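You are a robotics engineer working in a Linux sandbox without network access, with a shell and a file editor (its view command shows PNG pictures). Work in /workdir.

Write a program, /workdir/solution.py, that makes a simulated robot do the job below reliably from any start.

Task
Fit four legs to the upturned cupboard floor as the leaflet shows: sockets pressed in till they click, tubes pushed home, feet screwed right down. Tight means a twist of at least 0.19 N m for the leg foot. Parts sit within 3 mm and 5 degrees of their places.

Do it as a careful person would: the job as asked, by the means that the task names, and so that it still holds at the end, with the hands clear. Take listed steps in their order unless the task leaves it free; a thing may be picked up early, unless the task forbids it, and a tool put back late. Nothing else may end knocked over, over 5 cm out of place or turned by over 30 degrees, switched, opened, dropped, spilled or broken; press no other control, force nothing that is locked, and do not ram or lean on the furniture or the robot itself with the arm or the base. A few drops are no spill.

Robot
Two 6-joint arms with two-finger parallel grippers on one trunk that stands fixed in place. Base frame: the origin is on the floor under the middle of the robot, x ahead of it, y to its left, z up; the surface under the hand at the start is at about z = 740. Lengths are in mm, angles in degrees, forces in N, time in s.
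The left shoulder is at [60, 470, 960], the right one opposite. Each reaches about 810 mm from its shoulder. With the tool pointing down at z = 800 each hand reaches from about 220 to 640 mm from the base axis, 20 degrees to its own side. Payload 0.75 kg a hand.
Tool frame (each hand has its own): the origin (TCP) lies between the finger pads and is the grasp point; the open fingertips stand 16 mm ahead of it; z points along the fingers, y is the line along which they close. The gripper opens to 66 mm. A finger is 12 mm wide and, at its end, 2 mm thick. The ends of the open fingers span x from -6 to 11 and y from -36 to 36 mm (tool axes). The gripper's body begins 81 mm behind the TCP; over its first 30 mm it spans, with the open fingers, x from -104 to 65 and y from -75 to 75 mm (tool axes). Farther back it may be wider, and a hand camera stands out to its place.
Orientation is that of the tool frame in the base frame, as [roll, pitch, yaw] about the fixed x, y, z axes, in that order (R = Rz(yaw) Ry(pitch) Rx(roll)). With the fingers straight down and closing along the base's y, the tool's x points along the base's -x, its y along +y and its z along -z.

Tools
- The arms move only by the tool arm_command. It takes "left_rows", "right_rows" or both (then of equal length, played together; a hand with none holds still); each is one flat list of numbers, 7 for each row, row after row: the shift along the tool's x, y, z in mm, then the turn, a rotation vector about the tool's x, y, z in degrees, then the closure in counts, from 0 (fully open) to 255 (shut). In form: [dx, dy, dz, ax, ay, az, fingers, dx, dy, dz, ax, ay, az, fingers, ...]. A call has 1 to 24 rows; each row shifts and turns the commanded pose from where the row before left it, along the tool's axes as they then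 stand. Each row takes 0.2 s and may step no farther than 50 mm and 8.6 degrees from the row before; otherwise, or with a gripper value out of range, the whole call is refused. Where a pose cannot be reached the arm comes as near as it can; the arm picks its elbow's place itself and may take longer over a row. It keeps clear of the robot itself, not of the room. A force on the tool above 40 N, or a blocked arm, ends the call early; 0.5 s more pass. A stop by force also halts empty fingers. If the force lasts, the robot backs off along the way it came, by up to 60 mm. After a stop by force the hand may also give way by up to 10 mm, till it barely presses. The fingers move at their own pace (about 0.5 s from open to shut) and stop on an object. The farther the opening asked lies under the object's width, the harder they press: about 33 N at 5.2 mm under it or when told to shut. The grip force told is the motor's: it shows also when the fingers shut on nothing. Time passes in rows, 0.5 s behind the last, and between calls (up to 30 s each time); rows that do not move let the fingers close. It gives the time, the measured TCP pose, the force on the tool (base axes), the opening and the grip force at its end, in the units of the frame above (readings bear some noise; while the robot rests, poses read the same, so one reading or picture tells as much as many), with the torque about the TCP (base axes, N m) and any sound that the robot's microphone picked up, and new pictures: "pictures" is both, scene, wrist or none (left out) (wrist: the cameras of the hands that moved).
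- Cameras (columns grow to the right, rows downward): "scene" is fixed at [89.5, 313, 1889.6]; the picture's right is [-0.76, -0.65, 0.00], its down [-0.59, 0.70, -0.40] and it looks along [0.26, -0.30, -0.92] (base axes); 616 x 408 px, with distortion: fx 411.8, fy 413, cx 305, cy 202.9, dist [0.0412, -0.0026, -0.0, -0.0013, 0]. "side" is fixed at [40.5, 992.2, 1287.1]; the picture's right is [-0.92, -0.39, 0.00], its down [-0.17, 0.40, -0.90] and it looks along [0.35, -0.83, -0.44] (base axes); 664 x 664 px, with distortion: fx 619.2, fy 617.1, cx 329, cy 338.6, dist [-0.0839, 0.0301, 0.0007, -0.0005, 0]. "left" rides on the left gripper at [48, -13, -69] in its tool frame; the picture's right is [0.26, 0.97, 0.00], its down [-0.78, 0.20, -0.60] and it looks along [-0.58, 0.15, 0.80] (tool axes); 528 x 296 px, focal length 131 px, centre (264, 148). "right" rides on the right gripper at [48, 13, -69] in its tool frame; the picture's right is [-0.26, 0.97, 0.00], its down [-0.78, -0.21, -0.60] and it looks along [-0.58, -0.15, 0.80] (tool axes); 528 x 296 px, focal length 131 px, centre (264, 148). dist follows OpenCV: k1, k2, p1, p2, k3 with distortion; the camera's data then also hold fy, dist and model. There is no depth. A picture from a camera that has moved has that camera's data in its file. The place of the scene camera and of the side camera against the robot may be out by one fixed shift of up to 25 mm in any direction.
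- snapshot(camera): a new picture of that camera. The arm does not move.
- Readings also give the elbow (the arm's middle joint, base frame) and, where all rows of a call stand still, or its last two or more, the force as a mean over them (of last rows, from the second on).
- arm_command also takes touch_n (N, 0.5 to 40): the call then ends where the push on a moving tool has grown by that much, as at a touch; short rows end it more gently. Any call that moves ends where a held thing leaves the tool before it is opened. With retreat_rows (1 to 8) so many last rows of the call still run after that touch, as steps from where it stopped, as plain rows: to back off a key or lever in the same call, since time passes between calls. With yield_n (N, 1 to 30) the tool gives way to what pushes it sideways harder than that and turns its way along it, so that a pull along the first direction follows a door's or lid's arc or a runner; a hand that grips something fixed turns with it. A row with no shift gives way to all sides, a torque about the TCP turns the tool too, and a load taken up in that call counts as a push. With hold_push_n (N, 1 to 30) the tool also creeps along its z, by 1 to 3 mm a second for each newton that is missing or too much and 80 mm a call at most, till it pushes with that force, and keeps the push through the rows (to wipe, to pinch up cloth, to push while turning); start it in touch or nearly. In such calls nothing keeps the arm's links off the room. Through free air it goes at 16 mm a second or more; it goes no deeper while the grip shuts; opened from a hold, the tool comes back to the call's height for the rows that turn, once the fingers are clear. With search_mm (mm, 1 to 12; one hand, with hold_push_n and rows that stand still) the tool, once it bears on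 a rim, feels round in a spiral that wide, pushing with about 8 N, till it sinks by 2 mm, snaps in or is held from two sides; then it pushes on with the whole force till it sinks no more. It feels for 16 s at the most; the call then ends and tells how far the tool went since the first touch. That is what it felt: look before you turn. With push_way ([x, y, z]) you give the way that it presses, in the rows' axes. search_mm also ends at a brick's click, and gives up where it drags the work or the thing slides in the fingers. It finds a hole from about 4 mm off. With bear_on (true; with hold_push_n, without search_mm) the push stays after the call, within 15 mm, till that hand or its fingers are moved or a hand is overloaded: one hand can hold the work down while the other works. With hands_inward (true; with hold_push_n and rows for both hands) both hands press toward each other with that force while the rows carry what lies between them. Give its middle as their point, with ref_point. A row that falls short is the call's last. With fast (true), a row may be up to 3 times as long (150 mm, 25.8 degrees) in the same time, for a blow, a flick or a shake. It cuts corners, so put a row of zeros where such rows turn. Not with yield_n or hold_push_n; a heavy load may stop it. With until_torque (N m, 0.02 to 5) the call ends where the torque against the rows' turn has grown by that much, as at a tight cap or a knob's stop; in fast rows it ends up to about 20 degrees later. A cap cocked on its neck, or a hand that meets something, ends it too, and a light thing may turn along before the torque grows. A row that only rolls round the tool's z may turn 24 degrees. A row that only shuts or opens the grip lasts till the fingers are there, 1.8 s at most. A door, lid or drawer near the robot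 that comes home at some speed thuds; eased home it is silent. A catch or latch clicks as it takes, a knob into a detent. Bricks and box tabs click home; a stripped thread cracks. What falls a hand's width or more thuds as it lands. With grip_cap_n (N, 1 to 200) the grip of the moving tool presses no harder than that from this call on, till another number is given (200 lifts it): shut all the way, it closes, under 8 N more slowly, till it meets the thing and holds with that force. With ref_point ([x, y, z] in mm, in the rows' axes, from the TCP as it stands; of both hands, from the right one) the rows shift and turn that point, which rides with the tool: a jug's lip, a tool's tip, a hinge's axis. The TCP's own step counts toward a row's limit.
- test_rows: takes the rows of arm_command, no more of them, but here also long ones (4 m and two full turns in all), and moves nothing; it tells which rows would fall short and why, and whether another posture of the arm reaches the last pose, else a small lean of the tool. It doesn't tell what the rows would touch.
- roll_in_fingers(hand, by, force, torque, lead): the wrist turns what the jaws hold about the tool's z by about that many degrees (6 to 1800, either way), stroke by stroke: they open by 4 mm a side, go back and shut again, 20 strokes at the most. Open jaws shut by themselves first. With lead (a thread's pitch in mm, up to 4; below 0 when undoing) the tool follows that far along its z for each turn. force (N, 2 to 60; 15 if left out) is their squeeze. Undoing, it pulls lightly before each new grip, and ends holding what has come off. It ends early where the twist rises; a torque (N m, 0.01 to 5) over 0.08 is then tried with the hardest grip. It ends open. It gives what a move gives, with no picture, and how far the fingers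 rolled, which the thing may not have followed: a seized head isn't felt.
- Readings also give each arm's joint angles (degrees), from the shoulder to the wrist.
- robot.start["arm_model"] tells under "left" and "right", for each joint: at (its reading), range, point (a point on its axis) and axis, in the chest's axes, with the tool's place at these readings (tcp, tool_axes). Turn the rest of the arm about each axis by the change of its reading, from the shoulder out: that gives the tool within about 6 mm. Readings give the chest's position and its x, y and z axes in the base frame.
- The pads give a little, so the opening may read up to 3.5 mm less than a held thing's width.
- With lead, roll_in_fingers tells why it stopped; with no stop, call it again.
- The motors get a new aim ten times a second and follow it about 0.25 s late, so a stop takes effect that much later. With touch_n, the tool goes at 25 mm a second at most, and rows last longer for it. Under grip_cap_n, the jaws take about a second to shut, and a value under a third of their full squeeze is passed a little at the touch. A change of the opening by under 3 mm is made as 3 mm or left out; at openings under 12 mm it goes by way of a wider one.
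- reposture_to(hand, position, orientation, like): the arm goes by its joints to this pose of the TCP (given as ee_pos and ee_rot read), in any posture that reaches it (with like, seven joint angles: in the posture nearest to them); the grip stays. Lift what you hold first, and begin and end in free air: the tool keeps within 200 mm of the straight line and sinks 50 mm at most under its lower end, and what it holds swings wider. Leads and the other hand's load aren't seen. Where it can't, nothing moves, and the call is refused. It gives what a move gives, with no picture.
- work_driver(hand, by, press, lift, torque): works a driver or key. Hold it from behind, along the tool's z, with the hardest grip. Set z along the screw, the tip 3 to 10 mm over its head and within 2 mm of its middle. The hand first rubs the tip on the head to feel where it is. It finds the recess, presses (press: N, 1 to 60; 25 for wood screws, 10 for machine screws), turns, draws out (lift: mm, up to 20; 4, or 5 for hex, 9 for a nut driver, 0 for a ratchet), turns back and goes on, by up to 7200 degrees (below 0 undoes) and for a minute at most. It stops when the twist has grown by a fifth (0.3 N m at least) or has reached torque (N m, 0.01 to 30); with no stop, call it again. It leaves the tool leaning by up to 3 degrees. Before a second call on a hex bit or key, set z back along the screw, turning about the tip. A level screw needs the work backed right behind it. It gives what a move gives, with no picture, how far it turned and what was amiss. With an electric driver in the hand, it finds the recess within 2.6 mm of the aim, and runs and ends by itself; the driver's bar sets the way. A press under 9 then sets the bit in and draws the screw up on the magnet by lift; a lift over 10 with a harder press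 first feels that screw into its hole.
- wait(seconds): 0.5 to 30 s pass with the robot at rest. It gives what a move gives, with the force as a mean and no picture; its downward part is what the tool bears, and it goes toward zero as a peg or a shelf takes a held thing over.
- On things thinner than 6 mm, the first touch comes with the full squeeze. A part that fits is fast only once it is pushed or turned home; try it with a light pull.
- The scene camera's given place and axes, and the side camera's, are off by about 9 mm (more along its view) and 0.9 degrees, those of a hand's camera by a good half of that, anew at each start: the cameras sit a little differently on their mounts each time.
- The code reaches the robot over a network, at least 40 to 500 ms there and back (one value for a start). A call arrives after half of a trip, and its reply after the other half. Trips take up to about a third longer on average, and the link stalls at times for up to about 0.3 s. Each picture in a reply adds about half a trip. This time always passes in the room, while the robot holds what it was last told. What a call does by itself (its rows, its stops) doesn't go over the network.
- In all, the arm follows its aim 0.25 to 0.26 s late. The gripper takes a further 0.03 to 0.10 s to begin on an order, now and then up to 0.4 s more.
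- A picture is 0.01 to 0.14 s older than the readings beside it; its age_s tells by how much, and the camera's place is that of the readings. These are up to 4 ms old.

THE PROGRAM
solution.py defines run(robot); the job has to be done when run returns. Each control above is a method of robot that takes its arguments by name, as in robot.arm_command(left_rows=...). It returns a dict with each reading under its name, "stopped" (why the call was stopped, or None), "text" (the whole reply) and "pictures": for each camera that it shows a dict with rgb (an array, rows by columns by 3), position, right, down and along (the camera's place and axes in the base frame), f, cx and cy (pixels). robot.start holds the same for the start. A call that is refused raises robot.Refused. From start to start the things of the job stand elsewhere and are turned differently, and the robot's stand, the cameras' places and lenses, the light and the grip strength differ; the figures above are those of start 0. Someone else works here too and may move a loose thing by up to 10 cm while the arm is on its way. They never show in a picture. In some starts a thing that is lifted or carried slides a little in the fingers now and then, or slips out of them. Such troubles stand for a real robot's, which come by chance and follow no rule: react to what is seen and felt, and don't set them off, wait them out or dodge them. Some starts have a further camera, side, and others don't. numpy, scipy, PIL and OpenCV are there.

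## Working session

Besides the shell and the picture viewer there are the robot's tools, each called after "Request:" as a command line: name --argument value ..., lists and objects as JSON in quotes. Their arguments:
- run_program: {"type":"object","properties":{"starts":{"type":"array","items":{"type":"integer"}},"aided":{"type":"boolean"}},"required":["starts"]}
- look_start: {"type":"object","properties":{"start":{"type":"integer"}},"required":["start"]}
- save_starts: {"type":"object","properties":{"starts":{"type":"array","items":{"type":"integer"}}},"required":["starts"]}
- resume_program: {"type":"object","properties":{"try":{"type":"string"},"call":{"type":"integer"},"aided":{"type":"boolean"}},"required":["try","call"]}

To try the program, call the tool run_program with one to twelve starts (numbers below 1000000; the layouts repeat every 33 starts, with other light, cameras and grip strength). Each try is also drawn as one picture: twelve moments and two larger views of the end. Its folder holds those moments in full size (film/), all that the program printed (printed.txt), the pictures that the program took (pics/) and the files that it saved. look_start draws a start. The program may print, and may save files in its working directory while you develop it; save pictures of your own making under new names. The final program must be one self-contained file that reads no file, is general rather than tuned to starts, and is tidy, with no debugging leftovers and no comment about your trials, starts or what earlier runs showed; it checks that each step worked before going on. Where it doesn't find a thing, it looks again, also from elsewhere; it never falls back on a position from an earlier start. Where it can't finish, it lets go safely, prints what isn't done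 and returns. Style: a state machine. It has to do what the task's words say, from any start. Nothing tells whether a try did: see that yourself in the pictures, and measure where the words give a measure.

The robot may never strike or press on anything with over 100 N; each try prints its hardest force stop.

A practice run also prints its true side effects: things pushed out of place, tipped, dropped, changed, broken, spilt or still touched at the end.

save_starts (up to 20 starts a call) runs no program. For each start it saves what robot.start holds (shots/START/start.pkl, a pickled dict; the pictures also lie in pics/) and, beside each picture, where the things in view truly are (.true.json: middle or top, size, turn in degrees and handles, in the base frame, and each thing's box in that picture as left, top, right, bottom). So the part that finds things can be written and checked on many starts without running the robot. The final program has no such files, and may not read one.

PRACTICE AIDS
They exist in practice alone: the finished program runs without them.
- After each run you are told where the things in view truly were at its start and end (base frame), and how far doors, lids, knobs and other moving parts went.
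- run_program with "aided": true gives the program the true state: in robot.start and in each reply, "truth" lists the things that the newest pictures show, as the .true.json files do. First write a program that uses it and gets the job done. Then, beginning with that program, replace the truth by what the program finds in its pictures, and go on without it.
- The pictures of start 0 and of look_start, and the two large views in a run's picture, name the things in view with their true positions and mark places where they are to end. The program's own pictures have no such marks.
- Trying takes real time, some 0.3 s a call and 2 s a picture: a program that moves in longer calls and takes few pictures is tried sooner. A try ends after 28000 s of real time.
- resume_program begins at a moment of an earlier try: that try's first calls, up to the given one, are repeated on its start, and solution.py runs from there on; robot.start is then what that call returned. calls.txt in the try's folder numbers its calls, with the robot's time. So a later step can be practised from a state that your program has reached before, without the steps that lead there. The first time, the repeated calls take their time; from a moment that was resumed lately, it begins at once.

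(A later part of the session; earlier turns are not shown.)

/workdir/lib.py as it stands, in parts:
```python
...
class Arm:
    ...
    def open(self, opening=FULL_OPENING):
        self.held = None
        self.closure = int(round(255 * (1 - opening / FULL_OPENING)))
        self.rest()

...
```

```bash
cd /workdir && awk '/=== SLIDE call 106/,/=== PICK call 139/' runs/032_start9/log.txt | cut -c1-190; awk '/=== SLIDE call 621/,/=== SLIDE call 653/' runs/032_start9/log.txt | cut -c1-190
```

```text
=== SLIDE call 106 t 227 (array([418.4,  13.6]), array([503.4,  12.9]))
 107  237.5 r travel<go                  P  432.8  -31.8 968.5 z   8.9  10.4 q6    1 F  10.8  12.8   2.0 M  0.05 e [-0.2 -1.7 -0.9  0.1  0.3 -0.1] g 66.0  
 108  238.6 r look<look_at               P  432.8  -31.9 968.6 z   8.9  10.4 q6    1 F  10.4  12.7   2.0 M  0.04 e [-0.2 -1.7 -1.0  0.1  0.3 -0.1] g 66.0  
       TRUE pane(510,9,758.0 t0 y-90)
       see_panel 0.2s (array([503.8,  12.3, 757.5]), array([ 0.1, -0.2, -0.4]))
 109  240.9 r rest<open                  P  431.9  -33.7 969.5 z   8.7   9.9 q6    1 F   1.9   3.0  -1.7 M -0.06 e [-0.2 -1.6 -0.9  0.2 -0.4 -0.1] g 3.4  
 110  244.8 r travel<go                  P  649.6  -98.2 795.0 z  27.4  18.2 q6   98 F -13.8  -8.3   2.3 M  0.06 e [ 0.1 -0.7 -1.0 -0.0 -0.4  0.3] g 3.4  
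 111  247.1 r hook<settle                P  652.9  -94.9 780.2 z  28.1  18.8 q6   98 F -12.2  -8.0   3.5 M -0.09 e [ 0.3 -0.8 -0.8 -0.0 -0.4 -0.3] g 3.4  
 112  248.9 r advance<advance_to         P  652.4  -94.8 771.7 z  28.0  18.7 q6   98 F -12.1  -6.5   2.8 M -0.08 e [ 0.3 -0.8 -0.9 -0.1 -0.5 -0.2] g 3.4  
 113  250.8 r advance<advance_to         P  652.9  -94.5 765.3 z  28.2  18.8 q6   98 F  -8.7  -5.4   2.5 M -0.06 e [ 0.3 -0.6 -0.9 -0.0 -0.4 -0.2] g 3.4  
 114  252.3 r advance<advance_to         P  652.9  -94.4 762.4 z  28.1  18.8 q6   98 F -15.4  -9.6   4.0 M -0.04 e [ 0.3 -0.9 -0.6 -0.1 -0.6 -0.2] g 3.4  
 115  255.3 r advance<drag               P  636.2 -102.9 759.0 z  28.0  18.3 q6  100 F  16.1   7.1   1.5 M -0.11 e [ 1.6 -0.7 -0.0 -0.2  1.0  0.0] g 2.2  
 116  258.3 r advance<drag               P  611.7 -107.9 761.9 z  28.3  17.5 q6  105 F  15.9   3.0   1.8 M  0.01 e [ 2.9 -0.8 -0.1  0.1  0.9  0.5] g 2.2  
 117  260.6 r advance<drag               P  607.1 -101.8 764.9 z  28.2  16.6 q6  109 F   3.2  -7.0   2.5 M  0.06 e [ 3.5 -0.7 -0.8  0.7  0.1 -0.1] g 2.8  
 118  263.2 r relax<slide_panel          P  605.6  -99.4 766.3 z  28.2  16.6 q6  109 F  -6.4  -4.1   2.4 M  0.03 e [-0.3 -1.2 -0.3 -0.0 -0.4  0.0] g 3.1  
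 119  265.9 r advance<slide_panel        P  613.3 -104.0 792.4 z  27.7  15.9 q6  108 F  -0.4   0.6  -5.2 M -0.09 e [-0.3 -2.5 -0.8  0.6 -0.4 -1.1] g 3.4  
 120  270.0 r travel<go                  P  398.8  -33.7 968.4 z   8.4  10.3 q6    1 F   6.2   8.3  -1.1 M -0.11 e [-0.1 -2.5  0.3  0.4 -0.6 -0.7] g 3.4  
 121  271.1 r look<look_at               P  398.7  -33.8 968.7 z   8.4  10.3 q6    1 F   6.7   8.4  -0.8 M -0.11 e [-0.1 -2.4  0.3  0.4 -0.6 -0.7] g 3.4  
       TRUE pane(487,10,758.0 t0 y-94)
       see_panel 0.2s (array([481.5,  13.4, 757.9]), array([ 0.1, -0.1, -4.7]))
=== CHOOSE call 121 t 271 
=== SLIDE call 121 t 271 (array([418.4,  13.6]), array([481.5,  13.4]))
 122  273.4 r travel<go                  P  410.9  -31.4 977.9 z   9.0  11.1 q6    1 F  -9.3 -10.8  -2.6 M -0.14 e [-0.2 -0.6 -1.1  0.1 -0.0 -0.5] g 3.4  
 123  274.5 r look<look_at               P  411.0  -31.3 978.0 z   9.0  11.1 q6    1 F  -8.7 -10.3  -3.3 M -0.12 e [-0.2 -0.7 -1.0  0.1 -0.1 -0.5] g 3.4  
       TRUE pane(487,10,758.0 t0 y-94)
       see_panel 0.2s (array([481.3,  13.8, 757.2]), array([ 0.2,  0.1, -4.7]))
 124  278.5 r travel<park                P   76.3 -225.9 1061.4 z   1.6  -3.8 q6    0 F   0.6   6.4   2.3 M -0.11 e [ 0.2 -0.9 -0.0 -0.1 -0.2 -0.3] g 3.4  
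 125  279.6 r anchor<park                P   76.4 -226.3 1061.2 z   1.7  -3.7 q6    0 F   0.1   4.0   1.7 M -0.10 e [ 0.1 -0.8 -0.2  0.0 -0.1 -0.3] g 3.4  
 126  281.2 l rest<open                  P   62.8  219.3 1060.7 z  -2.0   0.2 q6    0 F  -0.2   0.0   0.0 M -0.04 e [ 0.1 -0.5 -0.4 -0.2 -0.1  0.1] g 2.5  
 127  285.9 l travel<go                  P  635.4   73.3 795.3 z  26.7 -19.1 q6   -2 F -10.4   6.1   2.5 M -0.04 e [ 0.1 -1.1 -0.3 -0.3 -1.0  0.2] g 2.5  
 128  288.3 l hook<settle                P  638.4   71.0 780.7 z  27.4 -19.8 q6   -1 F -15.9  10.2   4.0 M  0.10 e [ 0.2 -1.0 -0.3 -0.2 -0.9  0.5] g 2.5  
 129  290.2 l advance<advance_to         P  639.0   71.1 773.8 z  27.6 -19.9 q6   -1 F  -8.1   4.8   2.9 M  0.11 e [ 0.2 -0.8 -0.6 -0.2 -0.6  0.5] g 2.5  
 130  291.8 l advance<advance_to         P  639.2   71.1 770.2 z  27.6 -19.9 q6   -1 F  -8.0   3.8   3.7 M  0.12 e [ 0.2 -0.7 -0.5 -0.1 -0.7  0.3] g 2.5  
 131  293.4 l advance<advance_to         P  638.4   71.8 762.3 z  27.5 -19.8 q6   -1 F -16.2  10.1   3.7 M  0.07 e [ 0.2 -0.7 -0.8 -0.1 -0.6  0.4] g 2.5  
 132  296.5 l advance<drag               P  624.8   78.0 761.7 z  27.6 -19.7 q6   -3 F  17.8  -8.4   2.4 M  0.03 e [-1.8 -0.8  0.9 -0.0  0.6  0.1] g 1.9  
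 133  299.5 l advance<drag               P  597.0   83.1 763.8 z  28.1 -18.8 q6   -9 F  16.3  -3.9   2.5 M  0.10 e [-2.8 -0.5  0.4 -0.9  0.7  0.6] g 1.9  
 134  302.5 l advance<drag               P  573.1   78.5 765.4 z  28.5 -18.3 q6  -16 F  15.8  -2.3   3.3 M -0.04 e [-3.7 -0.6  0.8 -1.0  0.4  0.2] g 1.6  
 135  304.4 l advance<drag               P  572.4   77.9 765.7 z  28.9 -17.9 q6  -19 F  14.7  -0.1   3.1 M -0.11 e [-4.5 -0.5  1.0 -1.3  0.3  0.2] g 1.2  
 136  307.5 l relax<slide_panel          P  569.5   75.2 766.3 z  28.6 -18.5 q6  -18 F  -1.3  -1.1  -0.6 M  0.09 e [ 0.1 -1.3 -0.2  0.9 -0.3 -0.7] g 2.5  
 137  310.1 l advance<slide_panel        P  578.0   80.0 795.0 z  28.5 -17.9 q6  -15 F  -0.1   0.8  -4.6 M  0.01 e [ 0.2 -2.3 -1.1  0.2  0.1  0.2] g 2.5  
 138  312.6 l travel<go                  P  355.9   61.4 974.0 z   8.5 -11.6 q6   -4 F   7.4  -9.4   1.1 M  0.09 e [ 0.0 -2.2  0.5 -0.1 -0.0  0.2] g 2.5  
 139  313.6 l look<look_at               P  355.8   61.6 974.0 z   8.5 -11.6 q6   -4 F   6.8  -9.5   0.6 M  0.06 e [ 0.0 -2.1  0.4 -0.1 -0.0  0.2] g 2.5  
       TRUE pane(438,-2,758.0 t0 y-87)
       see_panel 0.2s (array([430.5,   1.6, 758.1]), array([-0.1,  0.1,  2.0]))
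=== CHOOSE call 139 t 314 
=== PICK call 139 t 314 left sock(384.8,353.7,760.0 t0.0) pitch 0 open 60 -> hole 0
=== SLIDE call 1063 t 2168 (array([418.4,  13.6]), array([418.9,  11.8]))
1064 2170.3 r travel<go                  P  351.4  -38.1 979.2 z   8.3  12.1 q6    1 F   0.5   0.3   0.7 M  0.03 e [-0.5 -0.8 -0.6  0.1  0.1 -0.0] g 3.1  
1065 2171.3 r look<look_at               P  351.4  -38.1 979.2 z   8.3  12.1 q6    1 F  -0.2   0.0   1.1 M  0.05 e [-0.5 -0.8 -0.6  0.1  0.1 -0.0] g 3.1  
       TRUE pane(426,6,758.0 t0 y-85)
       see_panel 0.2s (array([419.0,  11.6, 757.9]), array([-0.2, -0.1,  4.2]))
1066 2173.4 r rest<open                  P  351.5  -38.2 979.0 z   8.3  12.1 q6    1 F  -0.2  -0.1   1.3 M  0.05 e [-0.5 -0.8 -0.7  0.1  0.1 -0.1] g 3.1  
1067 2176.7 r travel<go                  P  412.2 -227.1 820.9 z   0.6   0.3 q6   24 F   0.3   1.7   3.3 M  0.03 e [-0.2 -0.2 -0.6  0.1  0.2  0.1] g 3.1  
1068 2179.4 r hook<settle                P  412.0 -230.0 795.6 z  -0.5  -0.0 q6   24 F   1.4  -0.1   3.8 M  0.03 e [ 0.1 -0.3 -0.3 -0.2  0.2  0.2] g 3.1  
1069 2181.1 r advance<advance_to         P  411.9 -229.2 788.3 z  -0.2  -0.2 q6   24 F   1.9  -0.1   3.7 M  0.11 e [-0.1 -0.4 -0.3  0.2  0.4 -0.1] g 3.1  
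1070 2182.7 r advance<advance_to         P  411.7 -229.2 782.1 z  -0.4  -0.2 q6   24 F   1.8   0.5   2.7 M  0.06 e [-0.1 -0.3 -0.3  0.1  0.2 -0.0] g 3.1  
1071 2185.0 r advance<drag               P  411.4 -218.1 784.0 z  -0.7  -0.2 q6   26 F  -2.1  -6.4   5.3 M  0.10 e [ 0.9 -0.5 -0.8  0.5 -0.7 -0.1] g 2.5  
1072 2186.7 r advance<drag               P  411.4 -217.8 783.6 z  -0.1   0.3 q6   26 F   3.8  -2.6  10.8 M  0.08 e [ 1.0 -0.1  0.0  0.4 -0.5  0.1] g 2.5  
1073 2188.3 r relax<slide_panel          P  411.9 -218.3 784.2 z  -0.1   0.1 q6   26 F  -0.9  -0.8  -1.0 M  0.01 e [-0.1 -0.9 -0.7 -0.1  0.2 -0.2] g 3.1  
1074 2190.8 r advance<slide_panel        P  414.5 -226.6 818.8 z  -0.3  -0.3 q6   25 F   0.0   1.0  -4.0 M -0.15 e [-0.4 -1.7 -0.8  0.2 -0.1 -0.8] g 3.1  
1075 2194.0 r travel<go                  P  352.1  -41.3 978.6 z   8.2  11.9 q6    1 F  -6.1  -7.6  -2.0 M -0.10 e [-0.1 -0.3 -1.5  0.1  0.1 -0.3] g 3.1  
1076 2195.1 r look<look_at               P  352.2  -41.2 978.8 z   8.2  11.9 q6    1 F  -5.2  -6.5  -1.4 M -0.12 e [-0.1 -0.3 -1.4  0.1  0.1 -0.3] g 3.1  
       TRUE pane(426,6,758.0 t0 y-85)
       see_panel 0.2s (array([419.1,  11.7, 758.4]), array([-0.2,  0.0,  4.2]))
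=== CHOOSE call 1076 t 2195 
=== SLIDE call 1076 t 2195 (array([418.4,  13.6]), array([419.1,  11.7]))
1077 2197.1 r travel<go                  P  352.9  -40.9 979.0 z   8.2  12.1 q6    1 F  -1.7  -2.1  -0.2 M -0.09 e [-0.1 -0.6 -1.0 -0.1  0.1 -0.2] g 3.1  
1078 2198.2 r look<look_at               P  353.0  -40.8 979.0 z   8.2  12.1 q6    1 F  -1.9  -1.2   0.4 M -0.11 e [-0.1 -0.6 -1.0 -0.1  0.1 -0.2] g 3.1  
       TRUE pane(426,6,758.0 t0 y-85)
       see_panel 0.2s (array([418.8,  11.8, 758.1]), array([-0.2,  0.0,  4.1]))
1079 2200.2 r rest<open                  P  353.1  -40.9 978.9 z   8.2  12.1 q6    1 F  -1.4  -1.0   0.3 M -0.06 e [-0.1 -0.6 -1.0 -0.1  0.1 -0.1] g 3.1  
1080 2203.2 r travel<go                  P  402.3 -229.6 820.4 z   0.6   0.3 q6   -1 F   0.3  -0.2   4.0 M  0.03 e [-0.2 -0.4 -0.2  0.2  0.1 -0.0] g 3.1  
1081 2205.7 r hook<settle                P  400.7 -234.1 796.6 z  -0.3  -0.2 q6   -1 F   2.5   0.2   3.7 M  0.11 e [ 0.2 -0.3 -0.2  0.2  0.2  0.1] g 3.1  
1082 2207.2 r trim<settle                P  398.7 -232.1 796.0 z  -0.8   0.4 q6   -1 F  -1.3  -1.0   2.9 M -0.01 e [ 0.2 -0.4 -0.2 -0.2 -0.3  0.1] g 3.1  
1083 2208.6 r trim<settle                P  401.6 -232.2 795.3 z   0.0   0.4 q6   -2 F  -0.2  -1.1   2.5 M  0.10 e [ 0.2 -0.5 -0.3 -0.1 -0.2  0.2] g 3.1  
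1084 2211.3 r hook<settle                P  402.9 -230.3 800.8 z   0.6   0.4 q6   -1 F   1.2   0.7   2.9 M  0.09 e [ 0.2 -0.3 -0.3  0.1  0.3  0.1] g 3.1  
1085 2212.7 r trim<settle                P  399.6 -232.7 800.4 z  -0.4  -0.4 q6   -1 F  -0.6  -1.1   2.3 M  0.15 e [ 0.1 -0.3 -0.3  0.2  0.0 -0.0] g 3.1  
1086 2214.3 r advance<advance_to         P  399.7 -231.3 794.7 z  -0.4  -0.2 q6   -1 F  -0.3  -1.3   3.2 M -0.03 e [ 0.1 -0.3 -0.1 -0.1 -0.5 -0.2] g 3.1  
1087 2216.0 r advance<advance_to         P  400.3 -230.3 787.5 z  -0.2  -0.0 q6   -1 F   0.9  -0.1   3.6 M -0.06 e [ 0.0 -0.5 -0.1 -0.1 -0.2 -0.1] g 3.1  
1088 2217.7 r advance<advance_to         P  400.8 -230.3 782.1 z  -0.3  -0.0 q6   -1 F   0.4   0.0   2.9 M -0.04 e [ 0.1 -0.4  0.0 -0.1 -0.3 -0.1] g 3.1  
1089 2219.9 r advance<drag               P  401.6 -220.2 783.3 z   0.1   0.3 q6   -1 F  -4.0  -7.0   6.5 M  0.12 e [ 0.9 -0.4 -0.9  0.4 -0.7  0.4] g 2.8  
1090 2221.6 r advance<drag               P  401.6 -220.1 783.4 z   0.6   0.6 q6   -0 F   6.9   0.6   1.2 M  0.20 e [ 0.9 -1.4  0.3  0.4 -0.4  0.4] g 2.5  
1091 2223.0 r relax<slide_panel          P  402.6 -219.7 784.7 z   0.6   0.7 q6   -0 F  -4.3  -3.8   0.3 M -0.03 e [-0.1 -0.8 -0.6  0.1 -0.4 -0.3] g 3.1  
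1092 2225.5 r advance<slide_panel        P  404.2 -227.9 816.4 z   0.4   0.6 q6   -1 F   1.5   2.1  -4.8 M -0.09 e [-0.4 -1.8 -0.6  0.0  0.1 -0.7] g 3.1  
1093 2228.6 r travel<go                  P  351.4  -41.3 980.1 z   8.1  11.6 q6    1 F  -5.7  -8.4  -2.2 M  0.13 e [-0.2 -0.3 -1.1  0.2 -0.4 -0.3] g 3.1  
1094 2229.7 r look<look_at               P  351.5  -41.2 980.2 z   8.1  11.6 q6    1 F  -5.1  -8.4  -2.0 M  0.11 e [-0.2 -0.4 -1.0  0.2 -0.5 -0.3] g 3.1  
       TRUE pane(426,6,758.0 t0 y-85)
       see_panel 0.2s (array([418.9,  11.6, 757.9]), array([-0.3, -0.0,  4.1]))
=== CHOOSE call 1094 t 2230 
=== SLIDE call 1094 t 2230 (array([418.4,  13.6]), array([418.9,  11.6]))
1095 2231.7 r travel<go                  P  352.2  -40.6 980.7 z   8.3  11.8 q6    1 F  -1.4  -0.9   0.9 M  0.06 e [-0.3 -0.7 -0.5  0.2 -0.5 -0.2] g 3.1  
1096 2232.7 r look<look_at               P  352.3  -40.6 980.7 z   8.3  11.8 q6    1 F  -1.2  -1.5   0.2 M  0.07 e [-0.3 -0.7 -0.4  0.2 -0.5 -0.2] g 3.1  
       TRUE pane(426,6,758.0 t0 y-85)
       see_panel 0.2s (array([419.0,  11.5, 758.1]), array([-0.2, -0.0,  4.2]))
1097 2234.7 r rest<open                  P  352.4  -40.7 980.6 z   8.3  11.8 q6    1 F  -1.1  -1.1   0.2 M  0.02 e [-0.3 -0.7 -0.5  0.2 -0.5 -0.2] g 3.1  
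1098 2238.2 r travel<go                  P  411.7 -226.9 822.4 z   0.5   0.2 q6   25 F   0.5   0.6   3.3 M  0.00 e [-0.3 -0.1 -0.4  0.2 -0.2 -0.5] g 3.1  
1099 2240.7 r hook<settle                P  412.2 -230.4 794.6 z  -0.3  -0.2 q6   24 F   1.5  -0.5   2.9 M  0.08 e [ 0.0 -0.4 -0.1  0.3  0.0 -0.3] g 3.1  
1100 2243.1 r hook<settle                P  411.5 -229.6 798.9 z  -0.2   0.1 q6   24 F   2.2   0.0   3.1 M -0.09 e [ 0.2 -0.4 -0.2 -0.0  0.1 -0.2] g 3.1  
1101 2245.0 r advance<advance_to         P  412.0 -229.3 790.9 z  -0.0   0.2 q6   24 F   1.1   1.6   3.0 M -0.11 e [ 0.1 -0.3 -0.3  0.1  0.2 -0.2] g 3.1  
1102 2246.6 r advance<advance_to         P  411.8 -229.2 786.1 z  -0.1   0.2 q6   24 F   1.7  -0.2   3.1 M -0.08 e [ 0.1 -0.3 -0.2 -0.0  0.1 -0.2] g 3.1  
1103 2248.3 r advance<advance_to         P  410.4 -229.5 779.7 z  -0.5   0.0 q6   24 F  -1.4  -1.1   3.3 M  0.01 e [ 0.1 -0.6 -0.2 -0.1 -0.1 -0.2] g 3.1  
1104 2250.6 r advance<drag               P  410.9 -217.9 784.6 z  -0.6  -0.1 q6   25 F  -4.4  -7.2   4.2 M  0.09 e [ 0.9 -0.6 -0.8  0.5 -0.8  0.0] g 2.5  
1105 2252.2 r advance<drag               P  411.0 -217.6 784.3 z  -0.1   0.3 q6   25 F   3.4  -2.1  12.3 M  0.11 e [ 1.0 -0.2  0.1  0.5 -0.9  0.2] g 2.2  
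1106 2253.8 r relax<slide_panel          P  409.9 -219.3 784.6 z  -0.5   0.1 q6   25 F  -4.4  -2.3   0.2 M -0.17 e [-0.0 -0.9 -0.8 -0.1 -0.2 -0.3] g 3.1  
1107 2256.3 r advance<slide_panel        P  414.2 -226.4 818.4 z  -0.2  -0.0 q6   24 F   0.6   1.3  -5.0 M -0.11 e [-0.3 -1.8 -0.9  0.1  0.1 -0.9] g 3.1  
1108 2259.6 r travel<go                  P  354.2  -38.2 980.0 z   8.3  11.9 q6    1 F  -5.7  -7.1  -1.7 M -0.10 e [-0.1 -1.0 -0.1  0.1 -0.4 -0.5] g 3.1  
1109 2260.6 r look<look_at               P  354.4  -37.8 980.1 z   8.3  12.0 q6    1 F  -2.6  -3.0   0.3 M -0.11 e [-0.1 -1.0 -0.1  0.1 -0.3 -0.5] g 3.1  
       TRUE pane(426,6,758.0 t0 y-85)
       see_panel 0.1s (array([419.3,  11.6, 758.4]), array([-0.3, -0.0,  4.1]))
=== CHOOSE call 1109 t 2261 
=== SLIDE call 1109 t 2261 (array([418.4,  13.6]), array([419.3,  11.6]))
1110 2262.5 r travel<go                  P  355.0  -37.6 980.0 z   8.3  12.1 q6    1 F   1.5   3.8   2.4 M -0.11 e [-0.2 -1.3  0.3  0.1 -0.4 -0.3] g 3.1  
1111 2263.5 r look<look_at               P  355.0  -37.7 979.9 z   8.3  12.1 q6    1 F   1.2   3.2   1.7 M -0.13 e [-0.2 -1.3  0.2  0.1 -0.3 -0.3] g 3.1  
       TRUE pane(426,6,758.0 t0 y-85)
       see_panel 0.1s (array([419.4,  11.6, 758.1]), array([-0.3, -0.1,  4.1]))
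1112 2265.4 r rest<open                  P  355.1  -37.9 979.7 z   8.3  12.0 q6    1 F   0.8   2.5   1.6 M -0.08 e [-0.2 -1.3  0.3  0.1 -0.5 -0.3] g 3.1  
1113 2268.7 r travel<go                  P  423.9 -225.9 821.7 z   0.6   0.1 q6   20 F   0.9   0.5   3.2 M  0.07 e [-0.3 -0.3 -0.1  0.3 -0.2 -0.3] g 3.1  
1114 2271.3 r hook<settle                P  423.2 -230.7 794.8 z  -0.3  -0.0 q6   20 F   1.5   0.4   2.6 M  0.08 e [ 0.2 -0.4 -0.1  0.2  0.2 -0.2] g 3.1  
1115 2273.9 r hook<settle                P  422.7 -228.4 798.8 z  -0.1   0.0 q6   20 F   2.7   0.8   1.6 M  0.03 e [ 0.1 -0.4 -0.3  0.1  0.3 -0.0] g 3.1  
< truncated lines 120-1522 >
...  -0.2   3.0 M  0.10 e [ 0.6  0.2  0.8  0.1 -3.5 -0.1] g 3.1  
2105 4315.0 r hook<settle                P  423.9 -226.9 797.5 z   0.3   0.2 q6   20 F   2.0   0.3   1.8 M  0.16 e [ 0.5  0.1  0.5  0.1 -2.8 -0.2] g 3.1  
2106 4316.7 r advance<advance_to         P  423.4 -226.5 791.1 z   0.2   0.1 q6   20 F   0.3  -1.0   2.7 M  0.13 e [ 0.4  0.2  0.6  0.2 -3.2 -0.4] g 3.1  
2107 4318.4 r advance<advance_to         P  423.1 -227.1 785.4 z   0.2   0.2 q6   20 F   0.0   0.7   1.8 M  0.06 e [ 0.5  0.2  0.4  0.0 -2.9 -0.1] g 3.1  
2108 4319.9 r advance<advance_to         P  422.7 -226.9 781.7 z   0.2   0.2 q6   20 F   0.8   0.4   2.8 M  0.07 e [ 0.5  0.3  0.4  0.0 -2.9 -0.1] g 3.1  
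2109 4322.2 r advance<drag               P  421.1 -217.5 783.1 z  -0.1   0.2 q6   21 F  -7.3  -8.6   3.3 M  0.06 e [ 1.3  0.2 -0.4  0.5 -3.4 -0.1] g 2.8  
2110 4323.6 r relax<slide_panel          P  421.2 -218.1 783.1 z  -0.1   0.1 q6   21 F   1.0   0.9  -1.3 M -0.04 e [ 0.3 -0.5  0.1  0.1 -2.8 -0.4] g 3.1  
2111 4326.0 r advance<slide_panel        P  425.1 -225.6 817.7 z  -0.4  -0.4 q6   21 F  -0.4   0.0  -4.9 M -0.15 e [-0.0 -1.5  0.4  0.3 -3.4 -1.2] g 3.1  
2112 4329.4 r travel<go                  P  359.7  -39.3 985.1 z   6.9  10.7 q6    1 F  -6.3  -8.8  -2.2 M -0.10 e [ 0.7 -2.5  3.6 -0.5 -4.4 -0.2] g 3.1  
2113 4330.4 r look<look_at               P  359.8  -39.2 985.2 z   6.9  10.7 q6    1 F  -6.4  -8.6  -2.0 M -0.09 e [ 0.7 -2.6  3.7 -0.5 -4.5 -0.2] g 3.1  
       TRUE pane(427,7,758.0 t0 y-85)
       see_panel 0.1s (array([419.1,  12.4, 758.1]), array([-0.3, -0.0,  4.1]))
=== CHOOSE call 2113 t 4330 
=== SLIDE call 2113 t 4330 (array([418.4,  13.6]), array([419.1,  12.4]))
2114 4332.3 r travel<go                  P  360.4  -38.9 985.5 z   7.1  11.0 q6    1 F  -0.8   0.6   1.9 M -0.03 e [ 0.6 -2.7  3.9 -0.6 -4.2  0.1] g 3.1  
2115 4333.3 r look<look_at               P  360.4  -38.9 985.5 z   7.0  10.9 q6    1 F   0.6   1.4   1.4 M -0.03 e [ 0.6 -2.7  4.0 -0.6 -4.4  0.1] g 3.1  
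       TRUE pane(427,7,758.0 t0 y-85)
       see_panel 0.2s (array([418.9,  12.2, 758.2]), array([-0.3,  0.0,  4.2]))
2116 4335.4 r rest<open                  P  360.5  -39.0 985.4 z   7.0  10.9 q6    1 F   0.1   1.0   1.1 M -0.02 e [ 0.7 -2.7  3.9 -0.6 -4.4  0.1] g 3.1  
2117 4338.7 r travel<go                  P  423.7 -229.6 830.8 z  -0.9  -0.8 q6   20 F   0.8   1.2   3.2 M  0.09 e [ 0.2  0.2  1.1  0.2 -3.6 -0.1] g 3.1  
2118 4341.1 r hook<settle                P  421.5 -231.2 795.0 z  -0.6  -0.4 q6   20 F   1.2  -0.6   3.7 M  0.07 e [ 0.6  0.1  1.0  0.3 -3.7 -0.0] g 3.1  
2119 4343.8 r hook<settle                P  423.6 -227.4 799.3 z   0.4   0.2 q6   20 F   1.5  -0.5   2.9 M  0.09 e [ 0.6  0.3  0.7  0.3 -3.0  0.0] g 3.1  
2120 4345.6 r advance<advance_to         P  422.0 -227.6 789.9 z   0.1   0.1 q6   20 F   0.3  -0.2   3.4 M  0.13 e [ 0.5  0.3  0.6  0.3 -3.2 -0.2] g 3.1  
2121 4347.4 r advance<advance_to         P  420.8 -227.8 780.6 z   0.0   0.1 q6   20 F   0.4  -1.0   2.9 M  0.13 e [ 0.4  0.3  0.3  0.2 -3.1 -0.3] g 3.1  
2122 4349.7 r advance<drag               P  421.2 -217.6 782.5 z  -0.3   0.0 q6   22 F  -5.8  -8.4   3.8 M  0.07 e [ 1.3  0.0 -0.3  0.6 -3.6 -0.4] g 2.5  
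2123 4351.2 r relax<slide_panel          P  421.2 -218.7 782.7 z  -0.5  -0.2 q6   22 F  -2.4  -2.2   0.5 M  0.03 e [ 0.3 -0.3  0.2  0.3 -3.1 -0.3] g 3.1  
2124 4353.6 r advance<slide_panel        P  425.4 -226.6 815.1 z  -1.0  -0.5 q6   21 F  -0.4   1.2  -4.9 M -0.05 e [ 0.2 -1.6  0.6  0.2 -3.6 -0.6] g 3.1  
2125 4356.9 r travel<go                  P  356.9  -38.4 986.9 z   6.8  10.9 q6    1 F  -5.5  -6.9  -1.8 M -0.07 e [ 0.5 -2.3  3.5 -0.7 -4.5 -0.2] g 3.1  
2126 4357.9 r look<look_at               P  356.9  -38.2 986.9 z   6.9  11.0 q6    1 F  -2.8  -3.0  -0.1 M -0.09 e [ 0.4 -2.3  3.5 -0.7 -4.3 -0.2] g 3.1  
       TRUE pane(427,7,758.0 t0 y-85)
       see_panel 0.2s (array([419.1,  12.5, 758.4]), array([-0.3,  0.0,  4.1]))
=== CHOOSE call 2126 t 4358 
=== SLIDE call 2126 t 4358 (array([418.4,  13.6]), array([419.1,  12.5]))
2127 4359.9 r travel<go                  P  357.0  -38.2 986.8 z   6.8  11.0 q6    1 F  -0.6   0.4   1.0 M -0.09 e [ 0.3 -2.4  3.6 -0.7 -4.4 -0.1] g 3.1  
2128 4361.0 r look<look_at               P  357.0  -38.3 986.8 z   6.8  11.0 q6    1 F  -0.8   0.2   0.8 M -0.09 e [ 0.4 -2.4  3.6 -0.7 -4.4 -0.1] g 3.1  
       TRUE pane(427,7,758.0 t0 y-85)
       see_panel 0.2s (array([419.0,  12.3, 758.5]), array([-0.2, -0.0,  4.2]))
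2129 4363.0 r rest<open                  P  357.2  -38.3 986.6 z   6.8  11.0 q6    1 F  -0.7  -0.2   1.0 M -0.08 e [ 0.4 -2.4  3.6 -0.7 -4.4 -0.0] g 3.1  
2130 4366.3 r travel<go                  P  423.2 -230.2 829.1 z  -1.0  -0.9 q6   20 F   0.8   0.6   3.0 M  0.09 e [ 0.2 -0.0  1.0  0.2 -3.6 -0.2] g 3.1  
2131 4368.8 r hook<settle                P  420.3 -230.5 796.0 z  -0.3  -0.2 q6   21 F   2.0  -0.4   2.3 M  0.10 e [ 0.4  0.3  0.5  0.4 -3.2 -0.5] g 3.1  
2132 4371.2 r hook<settle                P  424.0 -227.2 799.0 z  -0.0   0.2 q6   20 F   0.5   0.9   3.0 M  0.05 e [ 0.5  0.2  0.6  0.2 -3.1  0.0] g 3.1  
2133 4373.1 r advance<advance_to         P  423.7 -227.4 790.5 z  -0.1   0.2 q6   20 F  -0.2   0.1   3.3 M  0.01 e [ 0.5  0.2  0.6  0.1 -3.3  0.0] g 3.1  
2134 4374.9 r advance<advance_to         P  423.3 -227.3 781.8 z  -0.0   0.2 q6   20 F   2.1   1.2   2.6 M  0.03 e [ 0.5  0.4  0.4  0.1 -3.1 -0.0] g 3.1  
2135 4377.2 r advance<drag               P  421.4 -217.7 782.6 z  -0.4   0.3 q6   21 F  -7.1  -8.6   3.5 M  0.13 e [ 1.4  0.1 -0.2  0.4 -3.6 -0.0] g 2.5  
2136 4378.6 r relax<slide_panel          P  421.5 -218.2 782.6 z  -0.5   0.1 q6   21 F  -2.5  -2.2  -0.7 M -0.05 e [ 0.2 -0.4  0.1  0.1 -3.1 -0.3] g 3.1  
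2137 4381.1 r advance<slide_panel        P  425.3 -225.3 816.1 z  -0.7  -0.3 q6   21 F  -1.3   0.5  -3.9 M -0.16 e [-0.1 -1.5  0.3  0.4 -3.4 -1.1] g 3.1  
2138 4384.4 r travel<go                  P  358.3  -38.9 984.9 z   6.7  10.9 q6    1 F  -6.4  -8.3  -2.2 M -0.09 e [ 0.7 -2.5  3.4 -0.8 -4.3 -0.3] g 3.1  
2139 4385.5 r look<look_at               P  358.4  -38.8 985.0 z   6.7  10.9 q6    1 F  -6.1  -8.2  -2.0 M -0.04 e [ 0.7 -2.5  3.5 -0.8 -4.3 -0.3] g 3.1  
       TRUE pane(427,7,758.0 t0 y-85)
       see_panel 0.2s (array([419.2,  12.2, 758.2]), array([-0.3, -0.0,  4.2]))
=== CHOOSE call 2139 t 4386 
=== SLIDE call 2139 t 4386 (array([418.4,  13.6]), array([419.2,  12.2]))
2140 4387.4 r travel<go                  P  358.8  -38.0 985.4 z   6.8  11.1 q6    1 F  -1.3  -0.8   2.2 M -0.09 e [ 0.5 -2.7  3.9 -0.9 -4.3 -0.2] g 3.1  
2141 4388.5 r look<look_at               P  358.8  -38.0 985.4 z   6.8  11.1 q6    1 F  -1.1  -0.9   0.9 M -0.10 e [ 0.5 -2.7  3.9 -0.9 -4.3 -0.2] g 3.1  
       TRUE pane(427,7,758.0 t0 y-85)
       see_panel 0.2s (array([419.3,  12.3, 758.2]), array([-0.3, -0.1,  4.2]))
2142 4390.4 r rest<open                  P  358.9  -38.0 985.3 z   6.8  11.1 q6    1 F  -1.2  -0.7   0.7 M -0.12 e [ 0.5 -2.7  3.9 -0.9 -4.3 -0.2] g 3.1  
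2143 4393.7 r travel<go                  P  422.2 -230.0 828.7 z  -0.9  -0.7 q6   20 F   0.2   1.1   2.6 M  0.04 e [ 0.1  0.2  0.5  0.1 -3.1  0.1] g 3.1  
2144 4396.2 r hook<settle                P  422.6 -229.7 795.5 z  -0.5  -0.4 q6   20 F   2.2   0.4   2.2 M  0.08 e [ 0.4  0.1  0.7  0.2 -3.2 -0.0] g 3.1  
2145 4398.9 r hook<settle                P  425.5 -227.3 800.1 z   0.2   0.2 q6   20 F   1.7   0.3   2.9 M  0.09 e [ 0.5  0.1  0.9  0.2 -3.1 -0.2] g 3.1  
2146 4400.6 r advance<advance_to         P  423.4 -228.1 793.2 z   0.1   0.2 q6   20 F   1.4   0.9   2.8 M  0.05 e [ 0.5  0.3  0.3  0.1 -2.8 -0.2] g 3.1  
2147 4402.2 r advance<advance_to         P  423.3 -228.0 788.6 z   0.0   0.2 q6   20 F   0.8   0.5   3.7 M  0.03 e [ 0.5  0.4  0.4  0.0 -3.1 -0.2] g 3.1  
2148 4403.9 r advance<advance_to         P  423.2 -227.8 781.0 z   0.0   0.1 q6   20 F   1.5  -1.1   3.3 M  0.02 e [ 0.4  0.3  0.5  0.1 -3.1 -0.3] g 3.1  
2149 4406.1 r advance<drag               P  421.3 -217.6 782.8 z  -0.3   0.0 q6   22 F  -1.5  -4.5   6.4 M  0.09 e [ 1.3  0.1 -0.2  0.6 -3.7 -0.3] g 2.5  
2150 4407.6 r relax<slide_panel          P  421.4 -218.0 782.7 z  -0.3  -0.1 q6   22 F   3.3   0.6  -1.4 M  0.03 e [ 0.2 -0.5  0.4  0.2 -2.9 -0.5] g 3.1  
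2151 4410.2 r advance<slide_panel        P  424.3 -225.6 815.4 z  -0.9  -0.3 q6   21 F   0.4   0.2  -4.1 M -0.09 e [-0.0 -1.7  0.5  0.0 -3.3 -0.8] g 3.1  
2152 4413.4 r travel<go                  P  357.4  -39.0 984.5 z   6.6  10.7 q6    1 F  -6.7  -8.5  -2.5 M -0.13 e [ 0.5 -2.5  3.4 -0.7 -4.5 -0.5] g 3.1  
2153 4414.5 r look<look_at               P  357.5  -38.9 984.6 z   6.6  10.7 q6    1 F  -6.5  -8.8  -2.4 M -0.08 e [ 0.5 -2.5  3.5 -0.7 -4.5 -0.5] g 3.1  
       TRUE pane(427,7,758.0 t0 y-85)
       see_panel 0.2s (array([419.2,  12.2, 758.2]), array([-0.3, -0.0,  4.2]))
=== CHOOSE call 2153 t 4414 
2154 4418.0 r travel<park                P   80.3 -219.6 1078.8 z  -0.1  -4.5 q6   -1 F   1.4   5.3   3.0 M -0.09 e [ 2.2 -2.7  4.9 -1.6 -4.1  1.1] g 3.1  
2155 4419.2 r anchor<park                P   76.9 -225.6 1061.7 z   1.6  -3.7 q6   -1 F   1.0   5.6   4.0 M  0.10 e [ 0.3 -0.9  0.0 -0.1 -0.1  0.4] g 3.1  
=== SLIDE call 621 t 1245 (array([428.3,   3.5]), array([430.7,   3.3]))
 622 1248.1 l travel<go                  P  367.3   50.1 970.7 z   8.1 -11.3 q6   -3 F   8.7 -10.7   1.5 M -0.09 e [-0.2 -2.0 -0.2  0.1  0.0 -0.4] g 53.0  
 623 1249.1 l look<look_at               P  367.2   50.2 970.7 z   8.2 -11.2 q6   -3 F   7.9 -10.2   1.6 M -0.11 e [-0.1 -2.0 -0.2  0.1  0.0 -0.3] g 53.0  
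       TRUE pane(438,-2,758.0 t0 y-87)
       see_panel 0.2s (array([430.4,   1.2, 757.4]), array([-0.1,  0.2,  2.2]))
 624 1253.0 l travel<park                P   62.6  216.4 1059.3 z  -2.0  -0.2 q6   -1 F   0.1  -6.0   3.6 M  0.08 e [ 0.1 -0.8 -0.4 -0.1  0.7  0.9] g 53.0  
 625 1254.2 l anchor<park                P   62.2  218.0 1059.4 z  -2.1   0.2 q6   -1 F  -1.0  -4.2   1.2 M  0.11 e [ 0.1 -0.7 -0.4 -0.1  0.2  0.7] g 53.0  
 626 1255.6 r rest<open                  P   75.6 -227.4 1061.6 z   1.9  -3.6 q6    0 F  -0.7  -0.0  -0.5 M -0.06 e [-0.2 -0.5 -0.4  0.2 -0.1 -0.4] g 3.1  
 627 1260.3 r travel<go                  P  426.5 -237.5 822.3 z   0.4   0.3 q6   21 F   1.9   0.9   2.1 M  0.11 e [-0.1 -0.1 -0.4  0.0 -0.2  0.2] g 3.1  
 628 1262.8 r hook<settle                P  426.7 -240.2 795.1 z  -0.2  -0.2 q6   21 F   1.5   0.2   3.1 M  0.10 e [ 0.2 -0.3 -0.1  0.2 -0.0  0.2] g 3.1  
 629 1265.2 r hook<settle                P  425.4 -240.2 798.0 z  -0.4  -0.2 q6   21 F  -4.0  -1.7   2.1 M  0.06 e [ 0.3 -0.5 -0.2  0.1 -0.2  0.2] g 3.1  
 630 1267.1 r advance<advance_to         P  425.2 -240.1 789.5 z  -0.5  -0.2 q6   21 F  -1.3  -1.5   2.3 M  0.06 e [ 0.3 -0.5 -0.2  0.0 -0.3  0.2] g 3.1  
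 631 1269.0 r advance<advance_to         P  425.9 -239.3 781.7 z  -0.5  -0.1 q6   21 F  -2.1  -1.8   3.5 M  0.04 e [ 0.3 -0.6  0.1 -0.0 -0.5  0.2] g 3.1  
 632 1271.4 r advance<drag               P  423.8 -225.8 783.5 z  -0.4  -0.1 q6   22 F  -7.0  -7.8   1.8 M  0.01 e [ 0.8 -0.6 -0.7  0.7 -0.6  0.0] g 2.8  
 633 1273.1 r advance<drag               P  424.0 -227.0 781.3 z  -0.0   0.6 q6   22 F  -3.2  -2.8   2.3 M -0.11 e [ 0.4 -0.4 -0.2  0.1 -0.0 -0.1] g 3.1  
 634 1274.5 r relax<slide_panel          P  424.3 -227.4 781.2 z  -0.0   0.5 q6   21 F  -1.0  -1.4   0.0 M  0.08 e [ 0.0 -1.1 -0.6  0.1 -0.1  0.1] g 3.1  
 635 1277.0 r advance<slide_panel        P  427.7 -234.2 815.1 z   0.2   0.6 q6   21 F  -0.9   0.8  -5.0 M -0.09 e [-0.3 -1.8 -1.0  0.1  0.4 -0.4] g 3.1  
 636 1280.3 r travel<go                  P  362.2  -50.1 979.7 z   8.4  11.6 q6    1 F  -6.3  -8.4  -1.9 M -0.10 e [ 0.0 -0.2 -1.3  0.0 -0.2 -0.2] g 3.1  
 637 1281.3 r look<look_at               P  362.3  -49.9 979.8 z   8.4  11.6 q6    1 F  -5.9  -8.0  -2.2 M -0.11 e [ 0.0 -0.3 -1.3  0.0 -0.2 -0.3] g 3.1  
       TRUE pane(438,-2,758.0 t0 y-87)
       see_panel 0.2s (array([430.8,   3.4, 758.3]), array([-0.2,  0.0,  1.9]))
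=== CHOOSE call 637 t 1281 
=== SLIDE call 637 t 1281 (array([428.3,   3.5]), array([430.8,   3.4]))
 638 1283.4 r travel<go                  P  363.4  -48.4 980.2 z   8.4  11.7 q6    1 F  -6.6  -7.7  -3.1 M -0.12 e [-0.1 -0.5 -0.9  0.0 -0.3 -0.1] g 3.1  
 639 1284.4 r look<look_at               P  363.5  -48.3 980.4 z   8.4  11.7 q6    1 F  -6.5  -8.6  -2.4 M -0.08 e [-0.1 -0.5 -0.9  0.0 -0.3 -0.1] g 3.1  
       TRUE pane(438,-2,758.0 t0 y-87)
       see_panel 0.2s (array([430.6,   3.4, 758.3]), array([-0.2,  0.0,  1.9]))
 640 1288.7 r travel<park                P   78.7 -224.0 1062.4 z   1.7  -3.5 q6   -0 F   0.4   5.5   2.2 M -0.12 e [ 0.6 -1.1  0.3 -0.0 -0.1 -0.1] g 3.1  
 641 1289.8 r anchor<park                P   77.2 -225.4 1061.6 z   1.7  -3.6 q6   -0 F   0.1   5.3   2.4 M  0.01 e [ 0.3 -0.9 -0.0 -0.0 -0.0 -0.1] g 3.1  
 642 1291.4 l rest<open                  P   61.9  219.4 1059.5 z  -2.1   0.3 q6    0 F  -0.5  -1.4   0.1 M  0.06 e [ 0.2 -0.5 -0.6 -0.1  0.1  0.2] g 2.5  
 643 1295.9 l travel<go                  P  576.4    5.5 795.7 z  24.0 -22.6 q6  -26 F  -8.8   7.4   2.7 M -0.08 e [-0.0 -0.9 -0.8 -0.1 -0.4 -0.4] g 2.5  
 644 1298.3 l hook<settle                P  576.9    1.6 781.7 z  24.5 -23.1 q6  -27 F -14.2  11.6   3.6 M  0.04 e [ 0.3 -0.6 -1.2 -0.5 -0.3  0.6] g 2.5  
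 645 1300.2 l advance<advance_to         P  578.2    2.4 773.8 z  24.5 -23.3 q6  -26 F  -9.1   5.9   3.5 M  0.04 e [ 0.1 -0.6 -1.2  0.1 -0.1  0.1] g 2.5  
 646 1302.0 l advance<advance_to         P  578.7    2.3 767.2 z  24.6 -23.4 q6  -26 F  -7.7   6.2   3.1 M  0.04 e [ 0.1 -0.4 -1.2  0.1 -0.2  0.2] g 2.5  
 647 1303.5 l advance<advance_to         P  578.2    2.7 764.0 z  24.5 -23.3 q6  -26 F -10.3   8.7   3.9 M  0.03 e [ 0.1 -0.4 -1.4 -0.1 -0.2  0.3] g 2.5  
 648 1306.2 l advance<drag               P  568.3    8.5 760.9 z  24.6 -23.0 q6  -28 F   9.7  -4.2   1.2 M  0.01 e [-1.5 -0.5 -0.6 -0.2  1.3  0.0] g 2.5  
 649 1308.0 l advance<drag               P  567.8    8.5 760.8 z  24.2 -22.1 q6  -28 F  -8.7  13.2   7.5 M -0.12 e [-1.9  0.2 -1.3 -0.4  0.6  0.0] g 1.9  
 650 1310.1 l relax<slide_panel          P  568.9    8.9 759.8 z  24.4 -22.2 q6  -29 F   6.7  -6.1  -1.4 M -0.07 e [ 0.0 -1.3 -0.7 -0.6  0.3  0.4] g 2.5  
 651 1312.8 l advance<slide_panel        P  573.1    9.4 788.2 z  23.4 -22.0 q6  -27 F  -2.4   0.7  -4.9 M  0.00 e [ 0.3 -2.2 -1.6  0.1  0.1  0.1] g 2.5  
 652 1315.9 l travel<go                  P  363.5   50.7 971.1 z   8.3 -11.5 q6   -4 F   6.9  -9.9   0.6 M  0.12 e [-0.0 -1.6 -0.8 -0.0  0.5  0.6] g 2.5  
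 653 1317.0 l look<look_at               P  363.3   50.9 971.2 z   8.3 -11.5 q6   -4 F   6.6  -9.8   0.3 M  0.06 e [-0.0 -1.6 -0.9  0.0  0.5  0.5] g 2.5  
       TRUE pane(431,1,758.0 t0 y-86)
       see_panel 0.2s (array([424.0,   4.1, 757.6]), array([-0.0,  0.2,  3.2]))
=== CHOOSE call 653 t 1317 
=== SLIDE call 653 t 1317 (array([423.4,   8.6]), array([424.0,   4.1]))
```

```bash
cd /workdir && cat > pm.py <<'EOF'
import sys, re
for name in sys.argv[1:]:
    run, st = name.split('_'); p = None; call = 0; state = ''
    print('--', name)
    for l in open(f'runs/{run}_start{st}/log.txt'):
        if l.startswith('==='):
            state = l.split()[1]
            if state == 'SLIDE': print('   ', l.strip()[:100])
        m = re.match(r' *(\d+) +[\d.]+ [lr] ', l)
        if m: call = m.group(1)
        m = re.search(r'pane\((-?\d+),(-?\d+),[\d.]+ t\d+ y(-?\d+)', l)
        if m:
            k = tuple(map(int, m.groups()))
            if p is None or max(abs(a - b) for a, b in zip(k, p)) > 1: print(call, state, k); p = k
EOF
python3 pm.py 032_18 032_28 032_0 032_8 032_19 | head -70
```

```text
-- 032_18
9 PREPARE (410, 9, -90)
    === SLIDE call 546 t 994 (array([405.4,  26.6]), array([425.8,  29.6]))
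    === SLIDE call 564 t 1024 (array([405.4,  26.6]), array([427.6,  24.8]))
578 SLIDE (398, 11, -89)
    === SLIDE call 578 t 1053 (array([405.4,  26.6]), array([411.1,  27.7]))
    === SLIDE call 592 t 1081 (array([405.4,  26.6]), array([409.7,  27.2]))
607 SLIDE (396, 11, -89)
    === SLIDE call 607 t 1111 (array([405.4,  26.6]), array([410.1,  27.0]))
    === SLIDE call 625 t 1139 (array([405.4,  26.6]), array([413.9,  26.0]))
    === SLIDE call 640 t 1169 (array([405.4,  26.6]), array([409.5,  27.1]))
    === SLIDE call 655 t 1198 (array([405.4,  26.6]), array([408.9,  27.7]))
672 SLIDE (390, 13, -88)
    === SLIDE call 1369 t 2524 (array([405.4,  26.6]), array([404.5,  31.7]))
1384 SLIDE (392, 9, -89)
-- 032_28
9 PREPARE (410, 9, -90)
    === SLIDE call 612 t 1024 (array([412.0,  23.0]), array([426.4,  27.0]))
625 SLIDE (400, 12, -89)
    === SLIDE call 625 t 1049 (array([412.0,  23.0]), array([413.1,  27.6]))
    === SLIDE call 640 t 1078 (array([412.0,  23.0]), array([413.7,  27.2]))
    === SLIDE call 653 t 1105 (array([412.0,  23.0]), array([414.5,  26.2]))
-- 032_0
9 PREPARE (460, 59, -90)
    === SLIDE call 117 t 221 (array([366.2,  72.2]), array([461.2,  72.1]))
137 SLIDE (363, 57, -89)
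-- 032_8
9 PREPARE (460, -41, -90)
    === SLIDE call 113 t 202 (array([404.8, -30.6]), array([454.8, -30.5]))
    === SLIDE call 135 t 241 (array([404.8, -30.6]), array([458.2, -30.8]))
    === SLIDE call 158 t 280 (array([404.8, -30.6]), array([458.2, -30.8]))
    === SLIDE call 181 t 318 (array([404.8, -30.6]), array([458.2, -30.8]))
    === SLIDE call 200 t 350 (array([404.8, -30.6]), array([454.0, -31.2]))
217 SLIDE (413, -41, -91)
-- 032_19
9 PREPARE (460, 109, -90)
    === SLIDE call 116 t 223 (array([349.8,  89.1]), array([459.9, 118.9]))
137 SLIDE (358, 80, -89)
    === SLIDE call 548 t 1007 (array([349.8,  89.1]), array([358.2,  89.7]))
561 SLIDE (353, 82, -90)
```

```bash
cd /workdir && for s in 0 8 9 18 19 28; do grep ' calibrate ' runs/032_start$s/log.txt | cut -c18-200; done; python3 - <<'EOF'
import re
for l in open('runs/032_start18/log.txt'):
    if 'pop' in l or 'snap' in l or 'stopped' in l: print(l[:215].rstrip())
EOF
```

```text
5.2s (array([ 0.0, -0.2, -0.0,  1.9, -0.5,  1.5,  0.0,  0.0, -3.7, -0.5,  0.0,  0.1,  0.7, -7.2, -0.1]), array([464.9,  73.3, 758.0]), np.float64(0.34), 10)
6.3s (array([-0.7, -0.0,  0.3,  1.4,  1.6, -4.2,  6.1,  2.8,  1.9, -0.3,  0.5, -0.2, -1.8, -1.6, -3.5]), array([461.2,  72.1, 758.0]), np.float64(-0.08), 10)
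5.0s (array([ 0.0, -0.0, -0.4, -0.4,  2.3,  0.7,  0.0,  0.0, -3.8, -0.2,  0.0,  0.0, -0.1,  1.6, -8.6]), array([454.0, -31.2, 758.0]), np.float64(0.1), 10)
5.4s (array([ 0.1,  0.0, -0.1,  0.5,  0.8, -1.5, -1.4, -1.1,  1.1, -0.5,  0.1, -0.0, -0.9, -4.6,  5.5]), array([454.8, -30.5, 758.0]), np.float64(0.13), 8)
4.7s (array([ 0.0, -0.2, -0.4, -2.1,  1.2,  3.5,  0.0,  0.0, -4.1,  0.2, -0.1,  0.1,  1.9,  0.1, -6.7]), array([502.8,  13.1, 758.0]), np.float64(-0.68), 10)
5.8s (array([-0.2,  0.4, -0.1, -1.8,  3.5, -0.7, -1.0,  0.0,  1.8,  0.1, -0.1, -0.0, -8.8, -3.9,  8.4]), array([503.4,  12.9, 758.0]), np.float64(-0.45), 10)
4.9s (array([-0.0, -0.1, -0.7,  4.1, -0.3, -1.5, -0.0, -0.0, -5.7, -0.3,  0.3,  0.0,  0.9, -9.3, -0.5]), array([425.1,  27.6, 758.0]), np.float64(1.49), 10)
5.6s (array([-0.1,  0.2, -0.2,  2.0, -2.3, -0.7,  7.3,  2.5,  1.4,  0.1, -0.1,  0.1,  3.9, -8.9,  1.8]), array([420.4,  26.8, 758.0]), np.float64(0.67), 10)
4.7s (array([-0.0, -0.4, -0.2, -1.0, -0.2,  0.7, -0.0, -0.0, -4.6,  0.1, -0.6,  0.0, -0.2, -2.2,  2.8]), array([460.6, 117.1, 758.0]), np.float64(-0.04), 10)
5.4s (array([-1.2, -0.4,  0.3,  4.0,  0.2, -0.3,  1.1, -3.3,  1.7,  0.1,  0.1, -0.0, -4.7, -0.7, -1.6]), array([459.9, 118.9, 758.0]), np.float64(-0.13), 10)
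5.3s (array([-0.0,  0.2, -0.9,  2.6, -1.5,  2.6, -0.0, -0.0, -4.8,  0.5,  0.1,  0.1, -6.7, -2.1,  3.3]), array([424.1,  25.2, 758.0]), np.float64(0.8), 10)
5.8s (array([-0.2,  0.5, -0.3, -0.5,  2.4,  0.3, 11.0,  5.2,  2.2,  0.1, -0.5,  0.0,  7.7, -1.8, -4.5]), array([417.0,  22.9, 758.0]), np.float64(-0.25), 10)
 139  271.0 l press<press_socket         P  506.9  175.2 783.4 z   0.2   0.3 q6  103 F   1.5  -2.1  18.1 M -0.02 e [0.3 1.3 0.8 0.0 0.3 0.2] g 38.6 snap
 180  337.7 l press<press_socket         P  338.9  169.9 780.8 z   0.4   0.2 q6   -2 F   1.1  -0.6  30.0 M -0.10 e [ 0.2  2.3  1.4 -0.1  0.1  0.2] g 39.1 snap
 241  444.0 r press<press_socket         P  338.6 -118.8 784.0 z   0.3   0.4 q6   -6 F   0.2  -0.7  26.4 M -0.04 e [ 0.2  1.9  1.1  0.1  0.3 -0.1] g 39.3 snap
 349  643.8 r press<press_socket         P  508.1 -117.5 780.7 z  -0.0  -0.7 q6 -125 F   2.9   2.0  26.2 M  0.05 e [0.2 2.2 1.3 0.3 0.2 0.0] g 38.2 snap
 819 1501.0 r twist<screw                P  321.6 -117.4 894.2 z   0.1  -0.2 q6   92 F   0.4  -0.5  34.5 M -0.08 e [ 0.1  2.6  1.7  0.2 -0.5  0.9] g 54.3  stopped in row 7 (right hand): the torque grew by the amount
```

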